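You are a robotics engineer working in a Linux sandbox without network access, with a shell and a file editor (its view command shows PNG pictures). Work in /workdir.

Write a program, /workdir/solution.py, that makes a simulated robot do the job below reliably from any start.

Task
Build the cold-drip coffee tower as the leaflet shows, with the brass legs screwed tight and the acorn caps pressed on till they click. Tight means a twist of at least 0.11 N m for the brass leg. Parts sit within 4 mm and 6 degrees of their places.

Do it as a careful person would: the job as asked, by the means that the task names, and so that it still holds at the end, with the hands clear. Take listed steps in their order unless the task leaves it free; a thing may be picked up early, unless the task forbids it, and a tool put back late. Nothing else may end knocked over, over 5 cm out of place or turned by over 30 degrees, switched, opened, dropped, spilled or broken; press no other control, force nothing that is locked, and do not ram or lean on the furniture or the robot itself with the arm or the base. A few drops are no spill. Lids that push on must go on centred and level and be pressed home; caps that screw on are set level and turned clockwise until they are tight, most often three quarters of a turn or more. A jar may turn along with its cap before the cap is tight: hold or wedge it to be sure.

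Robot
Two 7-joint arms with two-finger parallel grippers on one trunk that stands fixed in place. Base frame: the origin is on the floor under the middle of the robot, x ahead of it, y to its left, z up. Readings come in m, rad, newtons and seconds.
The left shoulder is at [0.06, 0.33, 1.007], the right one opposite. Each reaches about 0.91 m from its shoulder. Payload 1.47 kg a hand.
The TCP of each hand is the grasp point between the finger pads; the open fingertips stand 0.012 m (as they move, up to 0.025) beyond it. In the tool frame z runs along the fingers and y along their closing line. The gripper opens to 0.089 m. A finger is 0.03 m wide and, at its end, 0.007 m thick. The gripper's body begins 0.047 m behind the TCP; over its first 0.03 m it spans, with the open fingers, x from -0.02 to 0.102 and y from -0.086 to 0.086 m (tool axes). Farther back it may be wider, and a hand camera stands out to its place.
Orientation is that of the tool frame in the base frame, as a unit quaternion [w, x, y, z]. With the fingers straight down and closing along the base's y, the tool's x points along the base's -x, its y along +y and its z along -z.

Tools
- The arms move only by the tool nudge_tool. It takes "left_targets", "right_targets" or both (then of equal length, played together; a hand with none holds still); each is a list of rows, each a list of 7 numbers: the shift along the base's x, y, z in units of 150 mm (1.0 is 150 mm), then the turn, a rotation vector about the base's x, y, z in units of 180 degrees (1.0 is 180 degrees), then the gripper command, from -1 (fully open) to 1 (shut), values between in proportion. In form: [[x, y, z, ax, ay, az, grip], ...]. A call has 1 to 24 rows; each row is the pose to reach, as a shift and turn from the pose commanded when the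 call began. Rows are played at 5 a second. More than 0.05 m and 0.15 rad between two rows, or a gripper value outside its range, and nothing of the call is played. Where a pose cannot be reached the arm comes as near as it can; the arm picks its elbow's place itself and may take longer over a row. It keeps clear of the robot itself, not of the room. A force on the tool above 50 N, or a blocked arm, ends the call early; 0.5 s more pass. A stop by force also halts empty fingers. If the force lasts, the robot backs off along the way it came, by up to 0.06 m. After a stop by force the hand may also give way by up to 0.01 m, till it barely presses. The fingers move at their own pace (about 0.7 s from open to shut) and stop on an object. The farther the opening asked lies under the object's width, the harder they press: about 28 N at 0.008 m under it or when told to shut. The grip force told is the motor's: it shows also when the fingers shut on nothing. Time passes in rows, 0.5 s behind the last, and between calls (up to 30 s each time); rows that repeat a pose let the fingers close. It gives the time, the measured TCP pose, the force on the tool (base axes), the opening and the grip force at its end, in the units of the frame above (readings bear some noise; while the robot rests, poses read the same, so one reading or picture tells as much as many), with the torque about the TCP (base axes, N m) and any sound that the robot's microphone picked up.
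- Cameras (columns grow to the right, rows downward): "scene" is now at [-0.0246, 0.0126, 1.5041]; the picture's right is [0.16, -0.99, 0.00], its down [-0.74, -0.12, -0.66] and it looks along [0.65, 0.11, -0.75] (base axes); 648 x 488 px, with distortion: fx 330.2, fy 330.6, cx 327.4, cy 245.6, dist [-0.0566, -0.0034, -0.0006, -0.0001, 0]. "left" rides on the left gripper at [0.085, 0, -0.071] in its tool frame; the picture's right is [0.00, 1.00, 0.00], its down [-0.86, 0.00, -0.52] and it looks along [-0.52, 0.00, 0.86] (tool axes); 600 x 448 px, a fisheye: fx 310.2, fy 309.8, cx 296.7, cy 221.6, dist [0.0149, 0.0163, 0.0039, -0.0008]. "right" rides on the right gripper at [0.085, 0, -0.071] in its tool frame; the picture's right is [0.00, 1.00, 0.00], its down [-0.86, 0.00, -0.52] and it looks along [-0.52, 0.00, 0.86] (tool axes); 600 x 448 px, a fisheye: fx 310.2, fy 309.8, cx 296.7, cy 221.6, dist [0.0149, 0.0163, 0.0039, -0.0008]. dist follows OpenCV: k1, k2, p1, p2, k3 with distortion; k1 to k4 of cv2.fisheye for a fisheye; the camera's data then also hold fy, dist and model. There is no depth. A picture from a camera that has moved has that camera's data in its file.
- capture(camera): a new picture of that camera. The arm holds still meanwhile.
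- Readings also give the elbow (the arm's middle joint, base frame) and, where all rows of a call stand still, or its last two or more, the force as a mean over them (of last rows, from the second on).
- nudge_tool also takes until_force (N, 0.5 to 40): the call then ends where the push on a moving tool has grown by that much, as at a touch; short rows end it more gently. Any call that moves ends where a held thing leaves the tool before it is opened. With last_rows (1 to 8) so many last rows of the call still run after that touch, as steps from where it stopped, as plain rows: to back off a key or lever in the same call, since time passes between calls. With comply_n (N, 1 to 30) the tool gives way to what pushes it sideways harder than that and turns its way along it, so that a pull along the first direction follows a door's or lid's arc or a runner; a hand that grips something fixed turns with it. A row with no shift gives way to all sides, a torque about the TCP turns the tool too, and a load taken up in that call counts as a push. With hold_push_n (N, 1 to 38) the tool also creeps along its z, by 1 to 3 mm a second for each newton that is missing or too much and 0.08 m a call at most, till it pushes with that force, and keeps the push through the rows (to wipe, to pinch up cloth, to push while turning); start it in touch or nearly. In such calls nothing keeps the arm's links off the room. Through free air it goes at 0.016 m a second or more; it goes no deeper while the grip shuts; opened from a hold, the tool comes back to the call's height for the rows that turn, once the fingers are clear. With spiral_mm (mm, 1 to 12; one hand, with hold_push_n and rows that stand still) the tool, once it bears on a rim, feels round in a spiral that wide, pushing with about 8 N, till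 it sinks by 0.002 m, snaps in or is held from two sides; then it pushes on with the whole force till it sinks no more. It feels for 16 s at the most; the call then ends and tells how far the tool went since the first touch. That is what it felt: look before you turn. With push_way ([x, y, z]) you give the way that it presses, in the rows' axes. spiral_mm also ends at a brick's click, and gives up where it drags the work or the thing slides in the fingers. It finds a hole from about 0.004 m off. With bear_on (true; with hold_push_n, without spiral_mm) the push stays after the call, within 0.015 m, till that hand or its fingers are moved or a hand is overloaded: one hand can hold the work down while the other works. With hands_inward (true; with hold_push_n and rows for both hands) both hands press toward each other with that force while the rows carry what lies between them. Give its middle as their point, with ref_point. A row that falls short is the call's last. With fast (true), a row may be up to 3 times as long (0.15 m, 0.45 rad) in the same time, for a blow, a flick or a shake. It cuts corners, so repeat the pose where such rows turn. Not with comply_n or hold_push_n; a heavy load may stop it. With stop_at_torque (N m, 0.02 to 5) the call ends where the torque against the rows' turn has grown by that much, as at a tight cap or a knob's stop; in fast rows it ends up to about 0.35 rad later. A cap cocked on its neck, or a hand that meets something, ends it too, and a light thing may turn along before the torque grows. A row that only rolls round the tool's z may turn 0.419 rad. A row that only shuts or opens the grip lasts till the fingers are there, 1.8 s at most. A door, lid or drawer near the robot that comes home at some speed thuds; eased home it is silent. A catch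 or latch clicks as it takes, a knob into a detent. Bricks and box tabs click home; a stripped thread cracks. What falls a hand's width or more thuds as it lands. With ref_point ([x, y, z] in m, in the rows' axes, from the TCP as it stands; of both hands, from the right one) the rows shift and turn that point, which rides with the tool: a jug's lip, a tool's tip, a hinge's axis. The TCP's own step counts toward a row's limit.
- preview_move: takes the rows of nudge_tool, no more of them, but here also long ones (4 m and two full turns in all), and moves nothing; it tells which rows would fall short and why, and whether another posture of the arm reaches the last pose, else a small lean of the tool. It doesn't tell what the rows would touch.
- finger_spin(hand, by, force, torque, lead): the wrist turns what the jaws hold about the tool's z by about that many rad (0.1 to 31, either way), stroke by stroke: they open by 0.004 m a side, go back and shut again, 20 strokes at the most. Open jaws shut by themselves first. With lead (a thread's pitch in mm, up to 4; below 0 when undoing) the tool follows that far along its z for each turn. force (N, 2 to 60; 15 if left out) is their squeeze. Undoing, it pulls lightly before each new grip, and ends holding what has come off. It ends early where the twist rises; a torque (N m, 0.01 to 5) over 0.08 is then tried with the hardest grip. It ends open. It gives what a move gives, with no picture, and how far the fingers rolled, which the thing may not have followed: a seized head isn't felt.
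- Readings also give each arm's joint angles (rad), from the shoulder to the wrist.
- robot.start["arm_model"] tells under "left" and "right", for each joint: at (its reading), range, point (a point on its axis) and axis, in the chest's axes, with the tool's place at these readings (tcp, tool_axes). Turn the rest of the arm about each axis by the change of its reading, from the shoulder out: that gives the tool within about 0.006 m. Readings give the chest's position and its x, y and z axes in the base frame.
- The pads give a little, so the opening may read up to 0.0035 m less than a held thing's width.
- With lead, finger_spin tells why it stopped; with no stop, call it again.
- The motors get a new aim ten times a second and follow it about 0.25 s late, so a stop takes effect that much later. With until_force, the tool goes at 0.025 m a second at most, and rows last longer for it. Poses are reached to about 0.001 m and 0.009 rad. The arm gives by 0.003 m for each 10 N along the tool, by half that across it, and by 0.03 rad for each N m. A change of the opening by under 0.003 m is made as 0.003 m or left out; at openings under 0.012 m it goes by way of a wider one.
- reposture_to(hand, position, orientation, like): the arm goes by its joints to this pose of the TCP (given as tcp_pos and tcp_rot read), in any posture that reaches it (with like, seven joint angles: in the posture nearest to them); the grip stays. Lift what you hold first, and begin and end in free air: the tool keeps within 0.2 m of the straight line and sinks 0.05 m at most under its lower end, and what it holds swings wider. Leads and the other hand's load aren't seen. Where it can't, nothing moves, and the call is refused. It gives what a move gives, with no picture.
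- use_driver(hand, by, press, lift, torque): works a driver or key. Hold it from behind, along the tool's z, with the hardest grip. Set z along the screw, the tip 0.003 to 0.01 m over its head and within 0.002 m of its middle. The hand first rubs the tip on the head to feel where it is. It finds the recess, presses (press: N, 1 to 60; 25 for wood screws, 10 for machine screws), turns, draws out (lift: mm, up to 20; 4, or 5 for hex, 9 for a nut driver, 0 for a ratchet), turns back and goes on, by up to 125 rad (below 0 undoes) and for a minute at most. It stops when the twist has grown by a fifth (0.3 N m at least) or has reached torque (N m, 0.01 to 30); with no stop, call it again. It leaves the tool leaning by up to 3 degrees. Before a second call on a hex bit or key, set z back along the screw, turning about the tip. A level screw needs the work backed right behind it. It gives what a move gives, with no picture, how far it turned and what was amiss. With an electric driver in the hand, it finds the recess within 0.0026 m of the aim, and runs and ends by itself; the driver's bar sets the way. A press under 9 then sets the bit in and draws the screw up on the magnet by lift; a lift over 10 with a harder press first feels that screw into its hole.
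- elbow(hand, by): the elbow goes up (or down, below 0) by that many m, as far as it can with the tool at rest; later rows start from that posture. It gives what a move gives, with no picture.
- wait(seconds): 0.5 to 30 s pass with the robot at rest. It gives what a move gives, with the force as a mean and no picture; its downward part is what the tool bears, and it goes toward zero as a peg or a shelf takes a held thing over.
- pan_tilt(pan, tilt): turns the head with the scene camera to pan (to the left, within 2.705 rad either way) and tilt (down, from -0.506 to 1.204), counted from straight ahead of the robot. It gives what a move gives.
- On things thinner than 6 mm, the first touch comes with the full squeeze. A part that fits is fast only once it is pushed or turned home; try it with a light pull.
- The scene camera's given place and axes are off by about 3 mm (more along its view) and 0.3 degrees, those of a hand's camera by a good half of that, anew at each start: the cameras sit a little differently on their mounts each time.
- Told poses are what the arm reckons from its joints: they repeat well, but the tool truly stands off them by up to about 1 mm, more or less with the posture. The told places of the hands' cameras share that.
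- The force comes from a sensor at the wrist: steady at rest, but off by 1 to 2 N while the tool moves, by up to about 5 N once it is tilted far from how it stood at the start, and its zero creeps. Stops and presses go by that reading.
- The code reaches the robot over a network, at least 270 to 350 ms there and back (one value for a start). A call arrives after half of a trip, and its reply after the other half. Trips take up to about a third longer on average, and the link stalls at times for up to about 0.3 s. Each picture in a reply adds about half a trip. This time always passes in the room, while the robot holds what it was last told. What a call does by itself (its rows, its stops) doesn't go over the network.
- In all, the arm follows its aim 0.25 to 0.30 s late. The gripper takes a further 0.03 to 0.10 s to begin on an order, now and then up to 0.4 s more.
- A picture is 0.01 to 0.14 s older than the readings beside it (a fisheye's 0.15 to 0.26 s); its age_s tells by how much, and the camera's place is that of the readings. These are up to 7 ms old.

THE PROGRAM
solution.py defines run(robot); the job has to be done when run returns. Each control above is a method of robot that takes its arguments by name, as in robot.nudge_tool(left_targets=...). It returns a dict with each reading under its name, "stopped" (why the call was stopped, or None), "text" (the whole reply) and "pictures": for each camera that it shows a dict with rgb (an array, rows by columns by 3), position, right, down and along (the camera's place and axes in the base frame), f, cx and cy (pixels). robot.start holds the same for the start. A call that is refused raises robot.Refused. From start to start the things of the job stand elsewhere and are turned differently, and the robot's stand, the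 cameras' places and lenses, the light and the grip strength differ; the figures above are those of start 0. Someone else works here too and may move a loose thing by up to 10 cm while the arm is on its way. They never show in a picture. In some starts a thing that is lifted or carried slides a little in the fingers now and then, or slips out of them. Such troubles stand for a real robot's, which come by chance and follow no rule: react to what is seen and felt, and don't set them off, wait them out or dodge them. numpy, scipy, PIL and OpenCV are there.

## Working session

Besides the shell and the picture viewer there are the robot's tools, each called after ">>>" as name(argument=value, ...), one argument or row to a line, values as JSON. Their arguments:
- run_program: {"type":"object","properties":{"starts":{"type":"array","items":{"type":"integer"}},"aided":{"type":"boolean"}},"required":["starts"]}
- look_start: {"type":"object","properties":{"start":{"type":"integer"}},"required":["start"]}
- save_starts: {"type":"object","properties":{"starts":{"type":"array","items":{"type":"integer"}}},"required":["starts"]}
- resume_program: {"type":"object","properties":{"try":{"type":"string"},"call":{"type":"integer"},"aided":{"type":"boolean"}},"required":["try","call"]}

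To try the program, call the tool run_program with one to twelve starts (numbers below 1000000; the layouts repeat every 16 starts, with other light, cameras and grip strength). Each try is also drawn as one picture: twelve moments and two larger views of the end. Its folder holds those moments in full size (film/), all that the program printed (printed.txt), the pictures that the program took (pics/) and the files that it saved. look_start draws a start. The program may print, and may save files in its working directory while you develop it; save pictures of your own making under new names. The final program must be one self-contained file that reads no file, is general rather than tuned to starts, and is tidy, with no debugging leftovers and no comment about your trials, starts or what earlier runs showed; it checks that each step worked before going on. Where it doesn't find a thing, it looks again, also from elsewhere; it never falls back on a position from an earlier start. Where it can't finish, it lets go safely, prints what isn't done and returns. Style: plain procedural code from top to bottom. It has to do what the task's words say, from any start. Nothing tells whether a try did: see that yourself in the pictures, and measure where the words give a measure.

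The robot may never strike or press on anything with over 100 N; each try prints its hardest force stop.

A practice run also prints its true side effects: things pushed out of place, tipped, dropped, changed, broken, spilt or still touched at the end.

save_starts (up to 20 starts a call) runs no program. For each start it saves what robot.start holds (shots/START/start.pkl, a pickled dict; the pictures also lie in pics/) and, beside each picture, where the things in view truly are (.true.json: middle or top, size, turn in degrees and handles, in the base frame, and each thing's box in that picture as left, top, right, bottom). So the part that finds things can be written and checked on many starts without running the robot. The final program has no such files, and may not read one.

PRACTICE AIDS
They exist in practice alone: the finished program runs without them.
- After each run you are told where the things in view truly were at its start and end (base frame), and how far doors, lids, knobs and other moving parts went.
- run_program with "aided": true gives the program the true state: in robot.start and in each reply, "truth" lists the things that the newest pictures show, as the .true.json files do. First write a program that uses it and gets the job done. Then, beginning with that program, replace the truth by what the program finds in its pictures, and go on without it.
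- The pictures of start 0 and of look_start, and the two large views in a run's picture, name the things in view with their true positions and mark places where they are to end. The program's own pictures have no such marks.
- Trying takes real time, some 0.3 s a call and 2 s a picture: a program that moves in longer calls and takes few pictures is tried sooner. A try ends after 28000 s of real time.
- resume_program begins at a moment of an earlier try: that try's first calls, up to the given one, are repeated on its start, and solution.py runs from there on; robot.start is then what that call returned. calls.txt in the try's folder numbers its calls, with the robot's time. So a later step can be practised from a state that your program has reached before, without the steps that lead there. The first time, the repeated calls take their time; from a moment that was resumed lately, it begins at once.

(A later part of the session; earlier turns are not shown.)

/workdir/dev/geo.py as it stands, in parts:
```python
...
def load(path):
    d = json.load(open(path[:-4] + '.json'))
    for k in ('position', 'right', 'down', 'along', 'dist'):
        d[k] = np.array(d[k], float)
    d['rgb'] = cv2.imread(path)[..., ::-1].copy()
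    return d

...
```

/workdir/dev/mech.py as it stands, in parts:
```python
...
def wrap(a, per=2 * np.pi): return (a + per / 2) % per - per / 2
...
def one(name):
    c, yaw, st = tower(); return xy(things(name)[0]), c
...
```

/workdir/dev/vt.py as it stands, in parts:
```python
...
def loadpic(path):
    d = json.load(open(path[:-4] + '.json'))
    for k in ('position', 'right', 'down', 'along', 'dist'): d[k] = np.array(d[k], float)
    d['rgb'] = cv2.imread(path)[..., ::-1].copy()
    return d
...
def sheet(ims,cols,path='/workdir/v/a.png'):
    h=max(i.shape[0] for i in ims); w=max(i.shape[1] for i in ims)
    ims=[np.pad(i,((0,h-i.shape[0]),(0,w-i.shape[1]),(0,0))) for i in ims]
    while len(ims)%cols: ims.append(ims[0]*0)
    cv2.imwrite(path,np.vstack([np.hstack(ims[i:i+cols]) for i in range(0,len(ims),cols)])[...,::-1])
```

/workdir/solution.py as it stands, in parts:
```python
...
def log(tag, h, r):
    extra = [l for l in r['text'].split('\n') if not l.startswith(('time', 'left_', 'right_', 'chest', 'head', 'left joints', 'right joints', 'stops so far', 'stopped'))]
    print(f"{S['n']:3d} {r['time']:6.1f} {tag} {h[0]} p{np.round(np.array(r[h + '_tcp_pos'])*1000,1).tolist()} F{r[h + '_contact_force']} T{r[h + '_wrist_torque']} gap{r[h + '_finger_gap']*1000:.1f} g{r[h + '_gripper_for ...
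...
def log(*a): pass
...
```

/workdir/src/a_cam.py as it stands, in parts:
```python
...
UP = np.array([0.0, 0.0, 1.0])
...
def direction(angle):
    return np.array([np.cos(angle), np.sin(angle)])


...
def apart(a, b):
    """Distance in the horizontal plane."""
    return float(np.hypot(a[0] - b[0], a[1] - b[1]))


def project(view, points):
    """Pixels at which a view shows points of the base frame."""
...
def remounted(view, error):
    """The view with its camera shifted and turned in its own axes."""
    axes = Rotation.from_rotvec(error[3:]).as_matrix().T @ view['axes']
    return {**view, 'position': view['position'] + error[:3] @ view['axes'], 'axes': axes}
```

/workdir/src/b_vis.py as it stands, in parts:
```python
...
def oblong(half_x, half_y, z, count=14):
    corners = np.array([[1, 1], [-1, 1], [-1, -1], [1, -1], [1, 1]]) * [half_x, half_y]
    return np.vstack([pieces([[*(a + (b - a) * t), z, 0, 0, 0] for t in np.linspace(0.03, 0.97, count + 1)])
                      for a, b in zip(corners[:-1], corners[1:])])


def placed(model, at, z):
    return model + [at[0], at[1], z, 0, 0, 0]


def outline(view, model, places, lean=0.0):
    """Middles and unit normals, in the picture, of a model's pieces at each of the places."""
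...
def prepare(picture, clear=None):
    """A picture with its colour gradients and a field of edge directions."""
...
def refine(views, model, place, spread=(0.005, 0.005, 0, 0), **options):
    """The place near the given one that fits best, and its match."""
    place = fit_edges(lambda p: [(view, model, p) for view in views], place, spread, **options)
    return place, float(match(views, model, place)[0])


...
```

View /workdir/v/a.png

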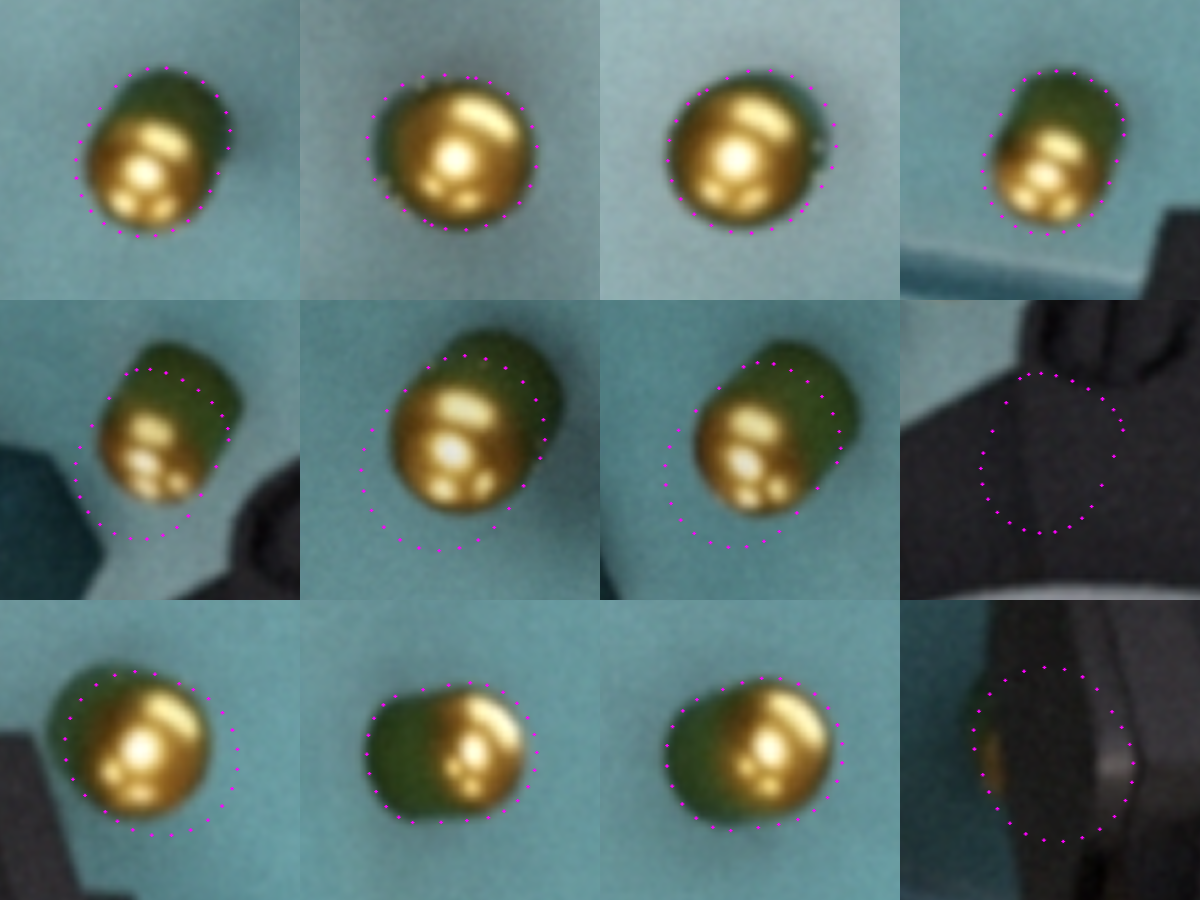

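```bash
cd /workdir; cat > src/c_arm.py <<'E'
# ------------------------------------------------------------------ moving

class Unfinished(Exception):
    """A step of the job that cannot be completed."""


def aim(heading, tilt=0.0):
    """Fingers down and the camera towards the heading; the tilt swings the fingertips that way."""
    return Rotation.from_euler('xyz', [np.pi, -tilt, heading])


def bearing(arm, point):
    return float(np.arctan2(point[1] - arm['shoulder'][1], point[0] - arm['shoulder'][0]))


def fingertip(gap):
    """How far the fingertips stand beyond the TCP."""
    return np.sqrt(0.055 ** 2 - (gap / 2 - 0.009) ** 2) - 0.030


def tip_depth(gap, tilt):
    """How far the lowest corner of the fingers hangs below the TCP."""
    return fingertip(gap) * np.cos(tilt) + 0.015 * abs(np.sin(tilt))


def hand_boxes(gap):
    """Fingers, knuckles, links, body and camera as (low corner, high corner) in tool axes."""
    tip, y = fingertip(gap), gap / 2
    half = [([-0.015, y, tip - 0.04], [0.015, y + 0.011, tip]),
            ([-0.018, y, tip - 0.075], [0.018, y + 0.026, tip - 0.036]),
            ([-0.018, 0.01, -0.09], [0.018, max(0.06, y + 0.04), tip - 0.068])]
    other = [([a[0], -b[1], a[2]], [b[0], -a[1], b[2]]) for a, b in half]
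    return half + other + [([-0.038, -0.062, -0.16], [0.038, 0.062, -0.076]),
                           ([0.06, -0.024, -0.1], [0.103, 0.024, -0.05])]


def box_points(low, high, spacing):
    lines = [np.linspace(a, b, 2 + int((b - a) / spacing)) for a, b in zip(low, high)]
    return np.stack(np.meshgrid(*lines), -1).reshape(-1, 3)


def in_reach(arm, position, heading, tilt):
    axis = aim(heading, tilt).apply(UP)
    to_shoulder = arm['shoulder'] - (np.asarray(position) - 0.247 * axis)
    along = to_shoulder @ axis
    return np.hypot(along, np.linalg.norm(to_shoulder - along * axis) - 0.076) < 0.630


def new_arm(robot, name):
    side = 1 if name == 'left' else -1
    arm = {'robot': robot, 'name': name, 'side': side, 'shoulder': np.array([0.06, 0.33 * side, 1.007]),
           'mount': np.zeros(6), 'opening': FULL_OPENING}
    note(arm, robot.start)
    accept_pose(arm)
    return arm


def note(arm, reply):
    name = arm['name']
    arm.update(position=np.array(reply[name + '_tcp_pos']),
               rotation=Rotation.from_quat(np.roll(reply[name + '_tcp_rot'], -1)),
               force=np.array(reply[name + '_contact_force']), twist=reply[name + '_wrist_torque'][2],
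               gap=reply[name + '_finger_gap'], wrist=reply[name + '_joint angles'][6],
               stopped=reply.get('stopped'), text=reply.get('text', ''))


def accept_pose(arm):
    """Takes the measured pose as the commanded one. The heading counts the wrist's whole turn."""
    x, y, z = arm['rotation'].as_matrix().T
    rough = bearing(arm, arm['position']) + arm['side'] * arm['wrist']
    heading = rough + wrap(np.arctan2(y[0], -y[1]) - rough)
    arm.update(goal=arm['position'], goal_rotation=arm['rotation'], heading=heading,
               tilt=float(np.arctan2(x[2], -z[2])))


def play(arm, poses, **options):
    """One call of nudge_tool through (position, heading, tilt) poses; True if it ran to its end."""
    grip = float(np.clip(1 - 2 * arm['opening'] / FULL_OPENING, -1, 1))
    rows = [[*((position - arm['goal']) / 0.15).tolist(),
             *((aim(heading, tilt) * arm['goal_rotation'].inv()).as_rotvec() / np.pi).tolist(), grip]
            for position, heading, tilt in poses]
    note(arm, arm['robot'].nudge_tool(**{arm['name'] + '_targets': rows}, **options))
    position, heading, tilt = poses[-1]
    arm.update(goal=position, goal_rotation=aim(heading, tilt), heading=heading, tilt=tilt)
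    short = 'out of reach' in arm['text']
    if arm['stopped'] or short or 'hold_push_n' in options:
        accept_pose(arm)
    return not (arm['stopped'] or short)


def move(arm, position=None, heading=None, tilt=None, opening=None, step=0.045, turn=0.14, rest=0, **options):
    """A straight move in rows of the given length, ending with rows at rest; True if it got there."""
    start = np.array([*arm['goal'], arm['heading'], arm['tilt']])
    end = np.array([*(start[:3] if position is None else position),
                    start[3] if heading is None else heading, start[4] if tilt is None else tilt])
    if opening is not None:
        arm['opening'] = opening
    way = end - start
    count = max(1, int(np.ceil(max(np.linalg.norm(way[:3]) / step, np.linalg.norm(way[3:]) / turn))))
    rows = [start + way * min(1, (i + 1) / count) for i in range(count + rest)]
    for batch in np.array_split(rows, int(np.ceil(len(rows) / 21))):
        if not play(arm, [(row[:3], row[3], row[4]) for row in batch], **options):
            return False
    return True


def travel(arm, position=None, heading=None, tilt=None, opening=None, rest=0, **options):
    """A move through free air, after which the readings correct the reckoned command."""
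    if not move(arm, position, heading, tilt, opening, rest=rest, **options):
        if 'left the tool' not in arm['text']:
            raise Unfinished(f"the {arm['name']} arm was stopped: {arm['stopped'] or 'out of reach'}")
    elif rest:
        error = arm['position'] - arm['goal']
        share = 1.0 if np.linalg.norm(error) > 0.0013 else 0.3
        lag = (arm['rotation'] * arm['goal_rotation'].inv()).as_rotvec()
        arm['goal'] = arm['goal'] + share * error
        arm['goal_rotation'] = Rotation.from_rotvec(0.5 * lag) * arm['goal_rotation']


def settle(arm, position, heading=None, tilt=None, **options):
    """Travels to a pose and trims it to within a millimetre."""
    travel(arm, position, heading, tilt, rest=2, **options)
    if np.linalg.norm(arm['position'] - position) > 0.0009:
        travel(arm, position, rest=1)


def rise(arm, height, **options):
    travel(arm, [*arm['goal'][:2], height], **options)


def look(arm):
    """A view from the hand's camera, with the hand itself masked."""
    picture = arm['robot'].capture(camera=arm['name'])['pictures'][arm['name']]
    picture = {**picture, 'axes': np.array([picture['right'], picture['down'], picture['along']])}
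    clear = cv2.erode((picture['rgb'].max(2) > 0).astype(np.uint8), np.ones((3, 3)), borderValue=0)
    for low, high in hand_boxes(arm['gap'])[:-1]:
        corners = arm['position'] + arm['rotation'].apply(box_points(low, high, 0.02))
        cv2.fillConvexPoly(clear, cv2.convexHull(project(picture, corners).astype(np.int32)), 0)
    clear = cv2.erode(clear, np.ones((7, 7))).astype(np.float32)
    return remounted(prepare(picture, clear), arm['mount'])
E
cat > /tmp/t.py <<'E'
exec(open('/workdir/dev/vt.py').read()); exec(open('/workdir/src/c_arm.py').read())
P='runs/011_start5/pics/'
def toolpose(v):
    A=np.array([[0,1,0],[-0.857,0,-0.515],[-0.515,0,0.857]])
    R=Rotation.from_matrix(v['axes'].T@A); return v['position']-R.apply([0.085,0,-0.071]),R
ims=[]
for n,g in (('000_left',0.089),('021_left',0.04),('036_left',0.018),('232_right',0.07),('239_right',0.0),('411_right',0.036)):
    v=prepare(loadpic(P+n+'.png')); p,R=toolpose(v); im=(np.sqrt(v['rgb']/255.)*255).astype(np.uint8)
    for lo,hi in hand_boxes(g)[:-1]:
        cv2.polylines(im,[cv2.convexHull(project(v,p+R.apply(box_points(lo,hi,0.02))).astype(np.int32))],True,(0,255,0))
    ims.append(im); print(v['rgb'][0,0],v['rgb'][3,3],v['rgb'][0,-1])
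sheet(ims,3)
E
python3 /tmp/t.py
```

```text
[0 1 0] [11  5  0] [1 1 0]
[1 1 1] [8 0 0] [0 0 1]
[0 0 0] [1 0 0] [0 0 0]
[0 0 0] [21  3  0] [1 1 1]
[0 0 0] [ 0 11 11] [0 0 0]
[0 0 0] [1 0 0] [0 0 0]
```

View /workdir/v/a.png

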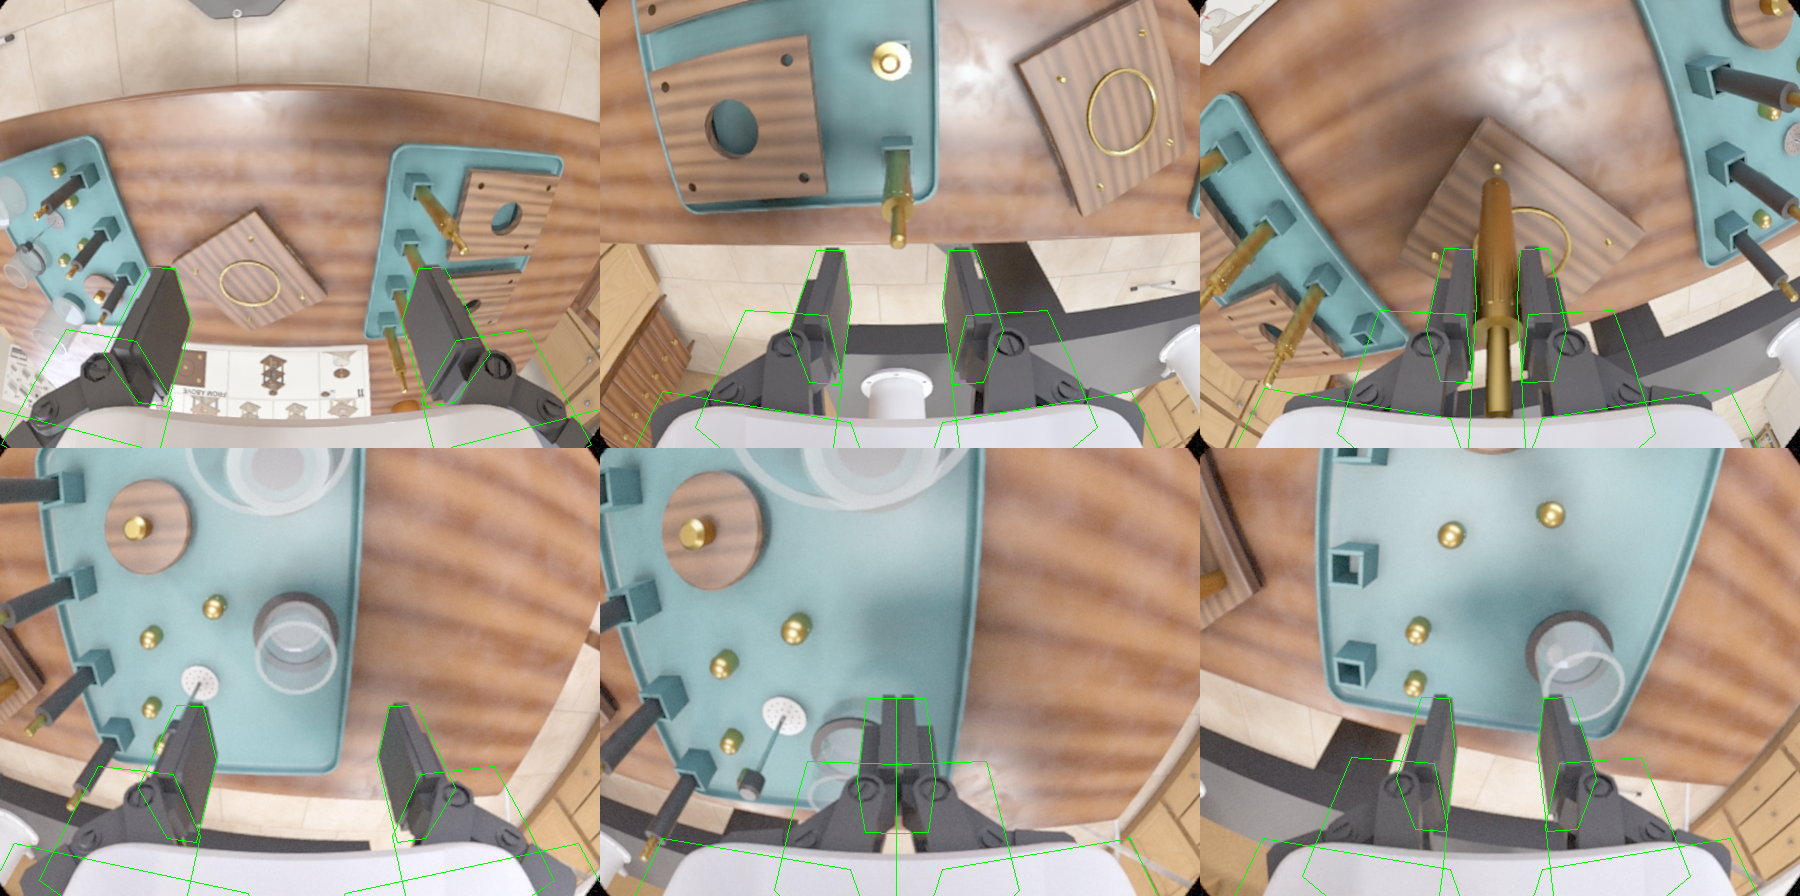

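```bash
cd /workdir; python3 - <<'E'
s=open('src/c_arm.py').read()
s=s.replace("""    return half + other + [([-0.038, -0.062, -0.16], [0.038, 0.062, -0.076]),
""","""    return half + other + [([-0.021, -0.05, -0.08], [0.037, 0.05, -0.047]),
                           ([-0.038, -0.062, -0.16], [0.038, 0.062, -0.077]),
""")
s=s.replace("""    clear = cv2.erode((picture['rgb'].max(2) > 0).astype(np.uint8), np.ones((3, 3)), borderValue=0)
    for low, high in hand_boxes(arm['gap'])[:-1]:""","""    clear = np.zeros(picture['rgb'].shape[:2], np.uint8)
    cv2.circle(clear, (int(picture['cx']), int(picture['cy'])), int(1.1 * picture['f']), 1, -1)
    for low, high in hand_boxes(arm['gap'])[:-2]:""")
s=s.replace("clear = cv2.erode(clear, np.ones((7, 7))).astype(np.float32)","clear = cv2.erode(clear, np.ones((7, 7)), borderValue=0).astype(np.float32)")
s=s.replace("class Unfinished","FULL_OPENING = 0.089\n\n\nclass Unfinished")
open('src/c_arm.py','w').write(s)
E
cat > dev/proxy.py <<'E'


# ---- development only
import pickle as _pk, traceback as _tb, time as _tm
class Proxy:
    def __init__(s, robot):
        s.r = robot; s.start = robot.start; s.n = 0; s.meta = []; s.last = dict(robot.start); s.truth = robot.start.get('truth', [])
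        s.log = open('log.txt', 'w'); s.Refused = robot.Refused
    def __getattr__(s, name):
        def f(**kw):
            r = getattr(s.r, name)(**kw); s.n += 1
            s.last.update({k: v for k, v in r.items() if k != 'pictures'})
            if name == 'capture':
                s.truth = r.get('truth', [])
                s.meta.append(dict(n=s.n, cam=kw['camera'], tag=DEV.get('tag'), truth=s.truth, read={k: v for k, v in s.last.items() if k.startswith(kw['camera'])}))
                s.say(f"{s.n:4d} capture {kw['camera']} #{len(s.meta) - 1}")
            elif name != 'preview_move':
                h = kw.get('hand') or ('left' if 'left_targets' in kw else 'right')
                extra = [l for l in r['text'].split('\n') if not l.startswith(('time', 'left_', 'right_', 'chest', 'head', 'left joints', 'right joints', 'stops so far', 'stopped'))]
                st = (r['stopped'] or '').split('; the commanded')[0].replace('the force on the tool changed by as much as was asked', 'TOUCH').replace('stopped in ', '')
                opts = {k: v for k, v in kw.items() if not k.endswith('targets') and k not in ('hand', 'push_way')}
                s.say(f"{s.n:4d} {r['time']:6.1f} {h[0]} {' '.join('%.1f' % (1000 * x) for x in r[h + '_tcp_pos'])} F{r[h + '_contact_force']} Tz{r[h + '_wrist_torque'][2]} gap{r[h + '_finger_gap'] * 1000:.1f} J6,7 {np.round(r[h + '_joint angles'][5:], 1).tolist()} {opts or ''} {st[:130]} {extra or ''}")
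            return r
        return f
    def say(s, t):
        s.log.write(t + '\n'); s.log.flush()
DEV = {}
def dbg(*a):
    np.set_printoptions(precision=4, suppress=True)
    DEV['p'].say('     > ' + ' '.join(('%.4g' % x) if isinstance(x, float) else str(x) for x in a))
_run = run
def run(robot):
    p = DEV['p'] = Proxy(robot)
    try: _run(p)
    except Exception:
        t = _tb.format_exc(); p.say(t); print(t[-900:])
    _pk.dump(p.meta, open('meta.pkl', 'wb'))
E
cat > /tmp/r.py <<'E'
def least_tilt(arm,p,h):
    return next((t for t in np.arange(0,0.9,0.02) if in_reach(arm,p,h,t)),0.9)
def run(robot):
    L,R=new_arm(robot,'left'),new_arm(robot,'right')
    def park(a): p=[0.40,0.42*a['side'],1.1]; travel(a,p,bearing(a,p),0)
    park(L); park(R)
    DEV['tag']='scene'; robot.capture(camera='scene'); T=robot.truth
    g=lambda n:[np.array(t['centre'][:2]) for t in T if t['name']==n]
    c=g('coffee tower base')[0]
    for a,mid in ((L,np.mean(g('brass leg')+2*g('wide-hole shelf')+2*g('narrow-hole shelf'),0)),(R,np.mean(g('black post'),0)+[0,-0.1])):
        b=bearing(a,c); d=min(apart(c,a['shoulder'])-0.01,0.68); p=a['shoulder'][:2]+d*direction(b)
        travel(a,[*(p-0.05*direction(b)),1.0],b,0.1)
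        DEV['tag']='cal'
        for k in (-2.1,0,2.1):
            travel(a,[*p,0.94],b+k,0,rest=2); look(a)
        travel(a,[*(p-0.05*direction(b)),1.0],b,0.1)
        DEV['tag']='tray'
        for dx in (0.1,0,-0.1):
            q=[mid[0]+dx,mid[1],1.0]; h=bearing(a,q)
            travel(a,q,h,max(0.3,least_tilt(a,q,h)),rest=2); look(a)
        park(a)
E
cat src/a_cam.py <(echo; echo) src/b_vis.py <(echo; echo) src/c_arm.py /tmp/r.py dev/proxy.py > solution.py
```

```text
(no output)
```

>>> run_program(
  starts=[1,4,6,12,13,14],
  aided=true,
)

```text
start 1: the program ran to its end; ended at 77 s after 35 calls; force stops 0; side effects: none; picture: runs/013_start1/film.png
truly, at the start (base frame, m): coffee tower base middle [0.716, 0.062, 0.77], turned 80.0 degrees; wide-hole shelf middle [0.613, 0.387, 0.785], turned -82.0 degrees; narrow-hole shelf middle [0.776, 0.408, 0.785], turned -82.0 degrees; black post middle [0.56, -0.18, 0.819], turned -81.0 degrees; black post middle [0.639, -0.168, 0.819], turned -81.0 degrees; black post middle [0.718, -0.156, 0.819], turned -81.0 degrees; black post middle [0.797, -0.144, 0.819], turned -81.0 degrees; cold brew carafe middle [0.591, -0.355, 0.801], turned -81.0 degrees; grounds cup middle [0.702, -0.349, 0.795], turned -81.0 degrees; stem filter middle [0.691, -0.257, 0.802], turned -101.0 degrees; drip tank middle [0.818, -0.318, 0.811], turned -81.0 degrees; drip tank lid middle [0.767, -0.224, 0.777], turned -81.0 degrees; brass leg middle [0.594, 0.247, 0.832], turned -82.0 degrees; brass leg middle [0.673, 0.257, 0.832], turned -82.0 degrees; brass leg middle [0.752, 0.268, 0.832], turned -82.0 degrees; brass leg middle [0.832, 0.278, 0.832], turned -82.0 degrees
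truly, at the end (base frame, m): coffee tower base middle [0.716, 0.062, 0.77], turned 80.0 degrees; wide-hole shelf middle [0.613, 0.387, 0.785], turned -82.0 degrees; narrow-hole shelf middle [0.776, 0.408, 0.785], turned -82.0 degrees; black post middle [0.56, -0.18, 0.819], turned -81.0 degrees; black post middle [0.639, -0.168, 0.819], turned -81.0 degrees; black post middle [0.718, -0.156, 0.819], turned -81.0 degrees; black post middle [0.797, -0.144, 0.819], turned -81.0 degrees; cold brew carafe middle [0.591, -0.355, 0.801], turned -81.0 degrees; grounds cup middle [0.702, -0.349, 0.795], turned -81.0 degrees; stem filter middle [0.691, -0.257, 0.802], turned -101.0 degrees; drip tank middle [0.818, -0.318, 0.811], turned -81.0 degrees; drip tank lid middle [0.767, -0.224, 0.777], turned -81.0 degrees; brass leg middle [0.594, 0.247, 0.832], turned -82.0 degrees; brass leg middle [0.673, 0.257, 0.832], turned -82.0 degrees; brass leg middle [0.752, 0.268, 0.832], turned -82.0 degrees; brass leg middle [0.832, 0.278, 0.832], turned -82.0 degrees

start 4: the program ran to its end; ended at 79 s after 35 calls; force stops 0; side effects: none; picture: runs/013_start4/film.png
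truly, at the start (base frame, m): coffee tower base middle [0.702, 0.07, 0.77], turned 11.0 degrees; wide-hole shelf middle [0.611, 0.45, 0.785], turned -92.0 degrees; narrow-hole shelf middle [0.775, 0.443, 0.785], turned -92.0 degrees; black post middle [0.574, -0.12, 0.819], turned -86.0 degrees; black post middle [0.654, -0.114, 0.819], turned -86.0 degrees; black post middle [0.734, -0.108, 0.819], turned -86.0 degrees; black post middle [0.814, -0.103, 0.819], turned -86.0 degrees; cold brew carafe middle [0.592, -0.297, 0.801], turned -86.0 degrees; grounds cup middle [0.702, -0.299, 0.795], turned -86.0 degrees; stem filter middle [0.641, -0.217, 0.802], turned -86.0 degrees; drip tank middle [0.821, -0.278, 0.811], turned -86.0 degrees; drip tank lid middle [0.777, -0.18, 0.777], turned -86.0 degrees; brass leg middle [0.567, 0.316, 0.832], turned -92.0 degrees; brass leg middle [0.647, 0.312, 0.832], turned -92.0 degrees; brass leg middle [0.727, 0.309, 0.832], turned -92.0 degrees; brass leg middle [0.807, 0.306, 0.832], turned -92.0 degrees
truly, at the end (base frame, m): coffee tower base middle [0.702, 0.07, 0.77], turned 11.0 degrees; wide-hole shelf middle [0.611, 0.45, 0.785], turned -92.0 degrees; narrow-hole shelf middle [0.775, 0.443, 0.785], turned -92.0 degrees; black post middle [0.574, -0.12, 0.819], turned -86.0 degrees; black post middle [0.654, -0.114, 0.819], turned -86.0 degrees; black post middle [0.734, -0.108, 0.819], turned -86.0 degrees; black post middle [0.814, -0.103, 0.819], turned -86.0 degrees; cold brew carafe middle [0.592, -0.297, 0.801], turned -86.0 degrees; grounds cup middle [0.702, -0.299, 0.795], turned -86.0 degrees; stem filter middle [0.641, -0.217, 0.802], turned -86.0 degrees; drip tank middle [0.821, -0.278, 0.811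], turned -86.0 degrees; drip tank lid middle [0.777, -0.18, 0.777], turned -86.0 degrees; brass leg middle [0.567, 0.316, 0.832], turned -92.0 degrees; brass leg middle [0.647, 0.312, 0.832], turned -92.0 degrees; brass leg middle [0.727, 0.309, 0.832], turned -92.0 degrees; brass leg middle [0.807, 0.306, 0.832], turned -92.0 degrees

start 6: the program ran to its end; ended at 78 s after 35 calls; force stops 0; side effects: none; picture: runs/013_start6/film.png
truly, at the start (base frame, m): coffee tower base middle [0.662, 0.001, 0.77], turned 127.0 degrees; wide-hole shelf middle [0.492, 0.349, 0.785], turned -90.0 degrees; narrow-hole shelf middle [0.656, 0.35, 0.785], turned -90.0 degrees; black post middle [0.479, -0.214, 0.819], turned -88.0 degrees; black post middle [0.559, -0.211, 0.819], turned -88.0 degrees; black post middle [0.638, -0.207, 0.819], turned -88.0 degrees; black post middle [0.718, -0.204, 0.819], turned -88.0 degrees; cold brew carafe middle [0.491, -0.392, 0.801], turned -88.0 degrees; grounds cup middle [0.602, -0.397, 0.795], turned -88.0 degrees; stem filter middle [0.543, -0.313, 0.802], turned -88.0 degrees; drip tank middle [0.721, -0.379, 0.811], turned -88.0 degrees; drip tank lid middle [0.68, -0.28, 0.777], turned -88.0 degrees; brass leg middle [0.454, 0.212, 0.832], turned -90.0 degrees; brass leg middle [0.534, 0.213, 0.832], turned -90.0 degrees; brass leg middle [0.614, 0.213, 0.832], turned -90.0 degrees; brass leg middle [0.694, 0.214, 0.832], turned -90.0 degrees
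truly, at the end (base frame, m): coffee tower base middle [0.662, 0.001, 0.77], turned 127.0 degrees; wide-hole shelf middle [0.492, 0.349, 0.785], turned -90.0 degrees; narrow-hole shelf middle [0.656, 0.35, 0.785], turned -90.0 degrees; black post middle [0.479, -0.214, 0.819], turned -88.0 degrees; black post middle [0.559, -0.211, 0.819], turned -88.0 degrees; black post middle [0.638, -0.207, 0.819], turned -88.0 degrees; black post middle [0.718, -0.204, 0.819], turned -88.0 degrees; cold brew carafe middle [0.491, -0.392, 0.801], turned -88.0 degrees; grounds cup middle [0.602, -0.397, 0.795], turned -88.0 degrees; stem filter middle [0.543, -0.313, 0.802], turned -88.0 degrees; drip tank middle [0.721, -0.379, 0.811], turned -88.0 degrees; drip tank lid middle [0.68, -0.28, 0.777], turned -88.0 degrees; brass leg middle [0.454, 0.212, 0.832], turned -90.0 degrees; brass leg middle [0.534, 0.213, 0.832], turned -90.0 degrees; brass leg middle [0.614, 0.213, 0.832], turned -90.0 degrees; brass leg middle [0.694, 0.214, 0.832], turned -90.0 degrees

start 12: the program ran to its end; ended at 79 s after 35 calls; force stops 0; side effects: none; picture: runs/013_start12/film.png
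truly, at the start (base frame, m): coffee tower base middle [0.628, -0.018, 0.77], turned -163.0 degrees; wide-hole shelf middle [0.518, 0.331, 0.785], turned -86.0 degrees; narrow-hole shelf middle [0.682, 0.341, 0.785], turned -86.0 degrees; black post middle [0.479, -0.18, 0.819], turned -92.0 degrees; black post middle [0.559, -0.182, 0.819], turned -92.0 degrees; black post middle [0.639, -0.184, 0.819], turned -92.0 degrees; black post middle [0.719, -0.186, 0.819], turned -92.0 degrees; cold brew carafe middle [0.479, -0.358, 0.801], turned -92.0 degrees; grounds cup middle [0.589, -0.371, 0.795], turned -92.0 degrees; stem filter middle [0.536, -0.283, 0.802], turned -92.0 degrees; drip tank middle [0.709, -0.361, 0.811], turned -92.0 degrees; drip tank lid middle [0.675, -0.259, 0.777], turned -92.0 degrees; brass leg middle [0.489, 0.193, 0.832], turned -86.0 degrees; brass leg middle [0.569, 0.198, 0.832], turned -86.0 degrees; brass leg middle [0.649, 0.203, 0.832], turned -86.0 degrees; brass leg middle [0.729, 0.208, 0.832], turned -86.0 degrees
truly, at the end (base frame, m): coffee tower base middle [0.628, -0.018, 0.77], turned -163.0 degrees; wide-hole shelf middle [0.518, 0.331, 0.785], turned -86.0 degrees; narrow-hole shelf middle [0.682, 0.341, 0.785], turned -86.0 degrees; black post middle [0.479, -0.18, 0.819], turned -92.0 degrees; black post middle [0.559, -0.182, 0.819], turned -92.0 degrees; black post middle [0.639, -0.184, 0.819], turned -92.0 degrees; black post middle [0.719, -0.186, 0.819], turned -92.0 degrees; cold brew carafe middle [0.479, -0.358, 0.801], turned -92.0 degrees; grounds cup middle [0.589, -0.371, 0.795], turned -92.0 degrees; stem filter middle [0.536, -0.283, 0.802], turned -92.0 degrees; drip tank middle [0.709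, -0.361, 0.811], turned -92.0 degrees; drip tank lid middle [0.675, -0.259, 0.777], turned -92.0 degrees; brass leg middle [0.489, 0.193, 0.832], turned -86.0 degrees; brass leg middle [0.569, 0.198, 0.832], turned -86.0 degrees; brass leg middle [0.649, 0.203, 0.832], turned -86.0 degrees; brass leg middle [0.729, 0.208, 0.832], turned -86.0 degrees

start 13: the program ran to its end; ended at 81 s after 35 calls; force stops 0; side effects: none; picture: runs/013_start13/film.png
truly, at the start (base frame, m): coffee tower base middle [0.652, 0.204, 0.77], turned -148.0 degrees; wide-hole shelf middle [0.593, 0.525, 0.785], turned -90.0 degrees; narrow-hole shelf middle [0.757, 0.526, 0.785], turned -90.0 degrees; black post middle [0.525, 0.01, 0.819], turned -90.0 degrees; black post middle [0.605, 0.01, 0.819], turned -90.0 degrees; black post middle [0.685, 0.01, 0.819], turned -90.0 degrees; black post middle [0.765, 0.01, 0.819], turned -90.0 degrees; cold brew carafe middle [0.53, -0.168, 0.801], turned -90.0 degrees; grounds cup middle [0.64, -0.178, 0.795], turned -90.0 degrees; stem filter middle [0.585, -0.092, 0.802], turned -90.0 degrees; drip tank middle [0.76, -0.165, 0.811], turned -90.0 degrees; drip tank lid middle [0.723, -0.064, 0.777], turned -90.0 degrees; brass leg middle [0.556, 0.389, 0.832], turned -90.0 degrees; brass leg middle [0.636, 0.39, 0.832], turned -90.0 degrees; brass leg middle [0.716, 0.39, 0.832], turned -90.0 degrees; brass leg middle [0.796, 0.39, 0.832], turned -90.0 degrees
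truly, at the end (base frame, m): coffee tower base middle [0.652, 0.204, 0.77], turned -148.0 degrees; wide-hole shelf middle [0.593, 0.525, 0.785], turned -90.0 degrees; narrow-hole shelf middle [0.757, 0.526, 0.785], turned -90.0 degrees; black post middle [0.525, 0.01, 0.819], turned -90.0 degrees; black post middle [0.605, 0.01, 0.819], turned -90.0 degrees; black post middle [0.685, 0.01, 0.819], turned -90.0 degrees; black post middle [0.765, 0.01, 0.819], turned -90.0 degrees; cold brew carafe middle [0.53, -0.168, 0.801], turned -90.0 degrees; grounds cup middle [0.64, -0.178, 0.795], turned -90.0 degrees; stem filter middle [0.585, -0.092, 0.802], turned -90.0 degrees; drip tank middle [0.76, -0.165, 0.811], turned -90.0 degrees; drip tank lid middle [0.723, -0.064, 0.777], turned -90.0 degrees; brass leg middle [0.556, 0.389, 0.832], turned -90.0 degrees; brass leg middle [0.636, 0.39, 0.832], turned -90.0 degrees; brass leg middle [0.716, 0.39, 0.832], turned -90.0 degrees; brass leg middle [0.796, 0.39, 0.832], turned -90.0 degrees

start 14: the program ran to its end; ended at 80 s after 35 calls; force stops 0; side effects: none; picture: runs/013_start14/film.png
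truly, at the start (base frame, m): coffee tower base middle [0.677, 0.079, 0.77], turned -118.0 degrees; wide-hole shelf middle [0.533, 0.414, 0.785], turned -99.0 degrees; narrow-hole shelf middle [0.695, 0.387, 0.785], turned -99.0 degrees; black post middle [0.469, -0.131, 0.819], turned -86.0 degrees; black post middle [0.549, -0.125, 0.819], turned -86.0 degrees; black post middle [0.629, -0.119, 0.819], turned -86.0 degrees; black post middle [0.708, -0.113, 0.819], turned -86.0 degrees; cold brew carafe middle [0.488, -0.308, 0.801], turned -86.0 degrees; grounds cup middle [0.598, -0.31, 0.795], turned -86.0 degrees; stem filter middle [0.537, -0.228, 0.802], turned -86.0 degrees; drip tank middle [0.717, -0.288, 0.811], turned -86.0 degrees; drip tank lid middle [0.672, -0.19, 0.777], turned -86.0 degrees; brass leg middle [0.473, 0.286, 0.832], turned -99.0 degrees; brass leg middle [0.552, 0.273, 0.832], turned -99.0 degrees; brass leg middle [0.631, 0.26, 0.832], turned -99.0 degrees; brass leg middle [0.71, 0.247, 0.832], turned -99.0 degrees
truly, at the end (base frame, m): coffee tower base middle [0.677, 0.079, 0.77], turned -118.0 degrees; wide-hole shelf middle [0.533, 0.414, 0.785], turned -99.0 degrees; narrow-hole shelf middle [0.695, 0.387, 0.785], turned -99.0 degrees; black post middle [0.469, -0.131, 0.819], turned -86.0 degrees; black post middle [0.549, -0.125, 0.819], turned -86.0 degrees; black post middle [0.629, -0.119, 0.819], turned -86.0 degrees; black post middle [0.708, -0.113, 0.819], turned -86.0 degrees; cold brew carafe middle [0.488, -0.308, 0.801], turned -86.0 degrees; grounds cup middle [0.598, -0.31, 0.795], turned -86.0 degrees; stem filter middle [0.537, -0.228, 0.802], turned -86.0 degrees; drip tank middle [0.717, -0.288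, 0.811], turned -86.0 degrees; drip tank lid middle [0.672, -0.19, 0.777], turned -86.0 degrees; brass leg middle [0.473, 0.286, 0.832], turned -99.0 degrees; brass leg middle [0.552, 0.273, 0.832], turned -99.0 degrees; brass leg middle [0.631, 0.26, 0.832], turned -99.0 degrees; brass leg middle [0.71, 0.247, 0.832], turned -99.0 degrees
```

```bash
cd /workdir; ls runs/013_start1 runs/013_start1/pics | head -40; cat runs/013_start13/log.txt
```

```text
runs/013_start1:
calls.txt
film
film.png
log.txt
meta.pkl
pics
printed.txt
solution.py

runs/013_start1/pics:
000_left.json
000_left.png
000_right.json
000_right.png
000_scene.json
000_scene.png
007_scene.json
007_scene.png
011_left.json
011_left.png
013_left.json
013_left.png
016_left.json
016_left.png
020_left.json
020_left.png
023_left.json
023_left.png
025_left.json
025_left.png
030_right.json
030_right.png
033_right.json
033_right.png
035_right.json
035_right.png
040_right.json
040_right.png
042_right.json
   1    3.4 l 387.1 350.2 1102.6 F[0.2, -0.4, 0.5] Tz0.0 gap88.8 J6,7 [1.6, -1.1]   
   2    6.7 l 400.0 420.0 1099.9 F[-0.1, 0.0, 0.2] Tz0.0 gap88.8 J6,7 [1.5, 0.2]   
   3   10.2 r 424.1 -270.5 1078.1 F[-0.1, 0.6, -0.1] Tz-0.01 gap88.8 J6,7 [1.4, -1.2]   
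   4   13.5 r 399.5 -420.1 1100.2 F[0.1, 0.0, 0.2] Tz-0.01 gap88.8 J6,7 [1.5, 0.0]   
   5 capture scene #0
   6   17.3 l 593.2 217.4 1000.6 F[-0.4, -0.1, 0.2] Tz0.01 gap88.8 J6,7 [1.1, -0.0]   
   7   22.6 l 642.7 206.1 940.0 F[-0.2, 0.0, 0.2] Tz0.0 gap88.8 J6,7 [1.2, -2.1]   
   8 capture left #1
   9   27.5 l 642.2 206.6 939.8 F[-0.3, 0.0, 0.2] Tz0.0 gap88.8 J6,7 [1.2, -0.1]   
  10 capture left #2
  11   32.4 l 642.2 206.3 940.7 F[-0.1, -0.1, 0.3] Tz-0.01 gap88.8 J6,7 [1.2, 1.8]   
  12 capture left #3
  13   37.0 l 593.2 216.3 999.8 F[-0.2, -0.4, -0.2] Tz0.0 gap88.8 J6,7 [1.1, -0.1]   
  14   39.7 l 775.6 457.9 1000.3 F[-0.9, -0.1, 0.2] Tz0.01 gap88.8 J6,7 [1.2, -0.2]   
  15 capture left #4
  16   42.2 l 675.3 457.4 999.8 F[-0.6, 0.3, 0.1] Tz-0.02 gap88.8 J6,7 [0.9, -0.2]   
  17 capture left #5
  18   44.6 l 575.6 456.7 999.5 F[-1.0, -0.3, 0.0] Tz0.02 gap88.8 J6,7 [0.8, 0.0]   
  19 capture left #6
  20   47.1 l 399.8 420.3 1100.2 F[-0.4, -0.5, 0.3] Tz-0.01 gap88.8 J6,7 [1.5, 0.3]   
  21   50.4 r 527.2 92.7 1000.3 F[0.1, -0.3, 0.3] Tz-0.01 gap88.8 J6,7 [1.2, 0.1]   
  22   54.9 r 564.5 125.8 939.6 F[0.0, -0.1, -0.2] Tz0.0 gap88.8 J6,7 [1.4, 2.1]   
  23 capture right #7
  24   59.7 r 564.6 125.7 940.4 F[0.1, -0.2, -0.2] Tz0.0 gap88.8 J6,7 [1.4, 0.1]   
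  25 capture right #8
  26   64.6 r 565.0 125.3 940.3 F[-0.1, -0.3, 0.0] Tz0.0 gap88.8 J6,7 [1.5, -1.9]   
  27 capture right #9
  28   69.2 r 528.1 91.7 999.8 F[-0.4, -0.4, -0.1] Tz0.0 gap88.8 J6,7 [1.3, 0.1]   
  29   71.9 r 745.6 -90.4 1000.2 F[0.2, 0.2, -0.3] Tz0.0 gap88.8 J6,7 [1.1, 0.1]   
  30 capture right #10
  31   74.4 r 645.1 -90.1 1000.1 F[0.2, -0.1, 0.0] Tz0.0 gap88.8 J6,7 [0.9, 0.1]   
  32 capture right #11
  33   77.0 r 545.0 -90.4 999.3 F[0.1, -0.3, -0.3] Tz0.01 gap88.8 J6,7 [0.8, 0.0]   
  34 capture right #12
  35   81.1 r 400.8 -419.8 1099.6 F[0.1, -0.4, -0.1] Tz0.0 gap88.8 J6,7 [1.5, -0.0]   
```

```bash
cd /workdir; cat > dev/vt.py <<'E'
import sys, json, glob, os, pickle, time
for _f in sorted(glob.glob('/workdir/src/*.py')): exec(open(_f).read())
np.set_printoptions(precision=4, suppress=True, linewidth=200)
def dbg(*a): pass
def loadpic(path):
    d = json.load(open(path[:-4] + '.json'))
    for k in ('position', 'right', 'down', 'along', 'dist'): d[k] = np.array(d[k], float)
    d['rgb'] = cv2.imread(path)[..., ::-1].copy()
    return d
class Fake:
    def __init__(s, pic): s.pic = pic
    def capture(s, camera): return {'pictures': {camera: s.pic}}
def loadrun(run):
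    run = '/workdir/runs/' + run
    M = pickle.load(open(run + '/meta.pkl', 'rb')); F = [f for f in sorted(glob.glob(run + '/pics/*.png'), key=lambda f: int(os.path.basename(f).split('_')[0])) if not os.path.basename(f).startswith('000')]
    assert len(M) == len(F), (len(M), len(F))
    for m, f in zip(M, F): m['file'] = f
    return M
def view_of(m, mount=None):
    pic = loadpic(m['file'])
    if m['cam'] == 'scene': return prepare(pic)
    arm = {'name': m['cam'], 'robot': Fake(pic), 'mount': np.zeros(6) if mount is None else mount}
    note(arm, m['read']); return look(arm)
def true(M, name):
    T = {}
    for m in M:
        for t in m['truth']:
            if t['name'] == name: T[tuple(t['centre'])] = np.array([*t['centre'][:2], t['foot_top_z'][0], np.radians(t['yaw'])])
    return list(T.values())
def draw(view, items, zoom=4, pad=12, size=None):
    ms=[outline(view,m,p) for m,p in items]
    allp=np.vstack([m[0][0] for m in ms]); H,W=view['rgb'].shape[:2]
    lo=np.clip(allp.min(0)-pad,0,[W-20,H-20]).astype(int); hi=np.clip(allp.max(0)+pad,20,[W,H]).astype(int)
    if size:
        c=(lo+hi)/2; half=max(hi-lo)/2; zoom=size/(2*half); lo=c-half
        im=cv2.warpAffine(view['rgb'],np.array([[zoom,0,-lo[0]*zoom],[0,zoom,-lo[1]*zoom]]),(size,size),flags=cv2.INTER_CUBIC)
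    else:
        im=cv2.warpAffine(view['rgb'],np.array([[zoom,0,-lo[0]*zoom],[0,zoom,-lo[1]*zoom]],float),tuple(((hi-lo)*zoom).astype(int)),flags=cv2.INTER_CUBIC)
    for (mid,n),col in zip(ms,[(255,0,255),(0,255,0),(0,255,255),(255,255,0)]*20):
        for p in mid[0]: cv2.circle(im,tuple(int(x) for x in np.clip(np.round((p-lo)*zoom*16),-1e6,1e6)),18,col,-1,cv2.LINE_AA,4)
    return im
def sheet(ims,cols,path='/workdir/v/a.png'):
    h=max(i.shape[0] for i in ims); w=max(i.shape[1] for i in ims)
    ims=[np.pad(i,((0,h-i.shape[0]),(0,w-i.shape[1]),(0,0))) for i in ims]
    while len(ims)%cols: ims.append(ims[0]*0)
    cv2.imwrite(path,np.vstack([np.hstack(ims[i:i+cols]) for i in range(0,len(ims),cols)])[...,::-1])
E
cat > /tmp/t.py <<'E'
exec(open('/workdir/dev/vt.py').read())
CORNERS=np.array([[1,1],[-1,1],[-1,-1],[1,-1]])*[0.058,0.048]
STUD=rim(0.0025,0.031,count=8)
BASE=np.vstack([oblong(0.085,0.075,0.024),rim(0.0415,0.0265),rim(0.0385,0.0265)]+[placed(STUD,c,0) for c in CORNERS])
M=loadrun('013_start13'); b=true(M,'coffee tower base')[0]; print(b)
ims=[]
for m in M:
    if m['tag']=='cal':
        v=view_of(m); p,s=refine([v],BASE,b,spread=(0.005,0.005,0.005,0.05),reaches=(8,4,2)); print(p-b,s)
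        ims.append(draw(v,[(BASE,p)],size=640))
sheet(ims,3)
E
python3 /tmp/t.py
```

```text
[ 0.652   0.204   0.755  -2.5831]
[ 0.0012 -0.0016  0.0017 -0.0113] 0.7192875813618237
[ 0.0001  0.002   0.001  -0.013 ] 0.7102816226120912
[-0.0024 -0.0006  0.0004 -0.0074] 0.7203433125032394
[ 0.0008  0.0001 -0.0026  0.0019] 0.6361304983489696
[-0.0017 -0.0005 -0.0055 -0.0029] 0.8029355604236659
[ 0.0004 -0.002  -0.0034  0.0006] 0.6783982308140707
```

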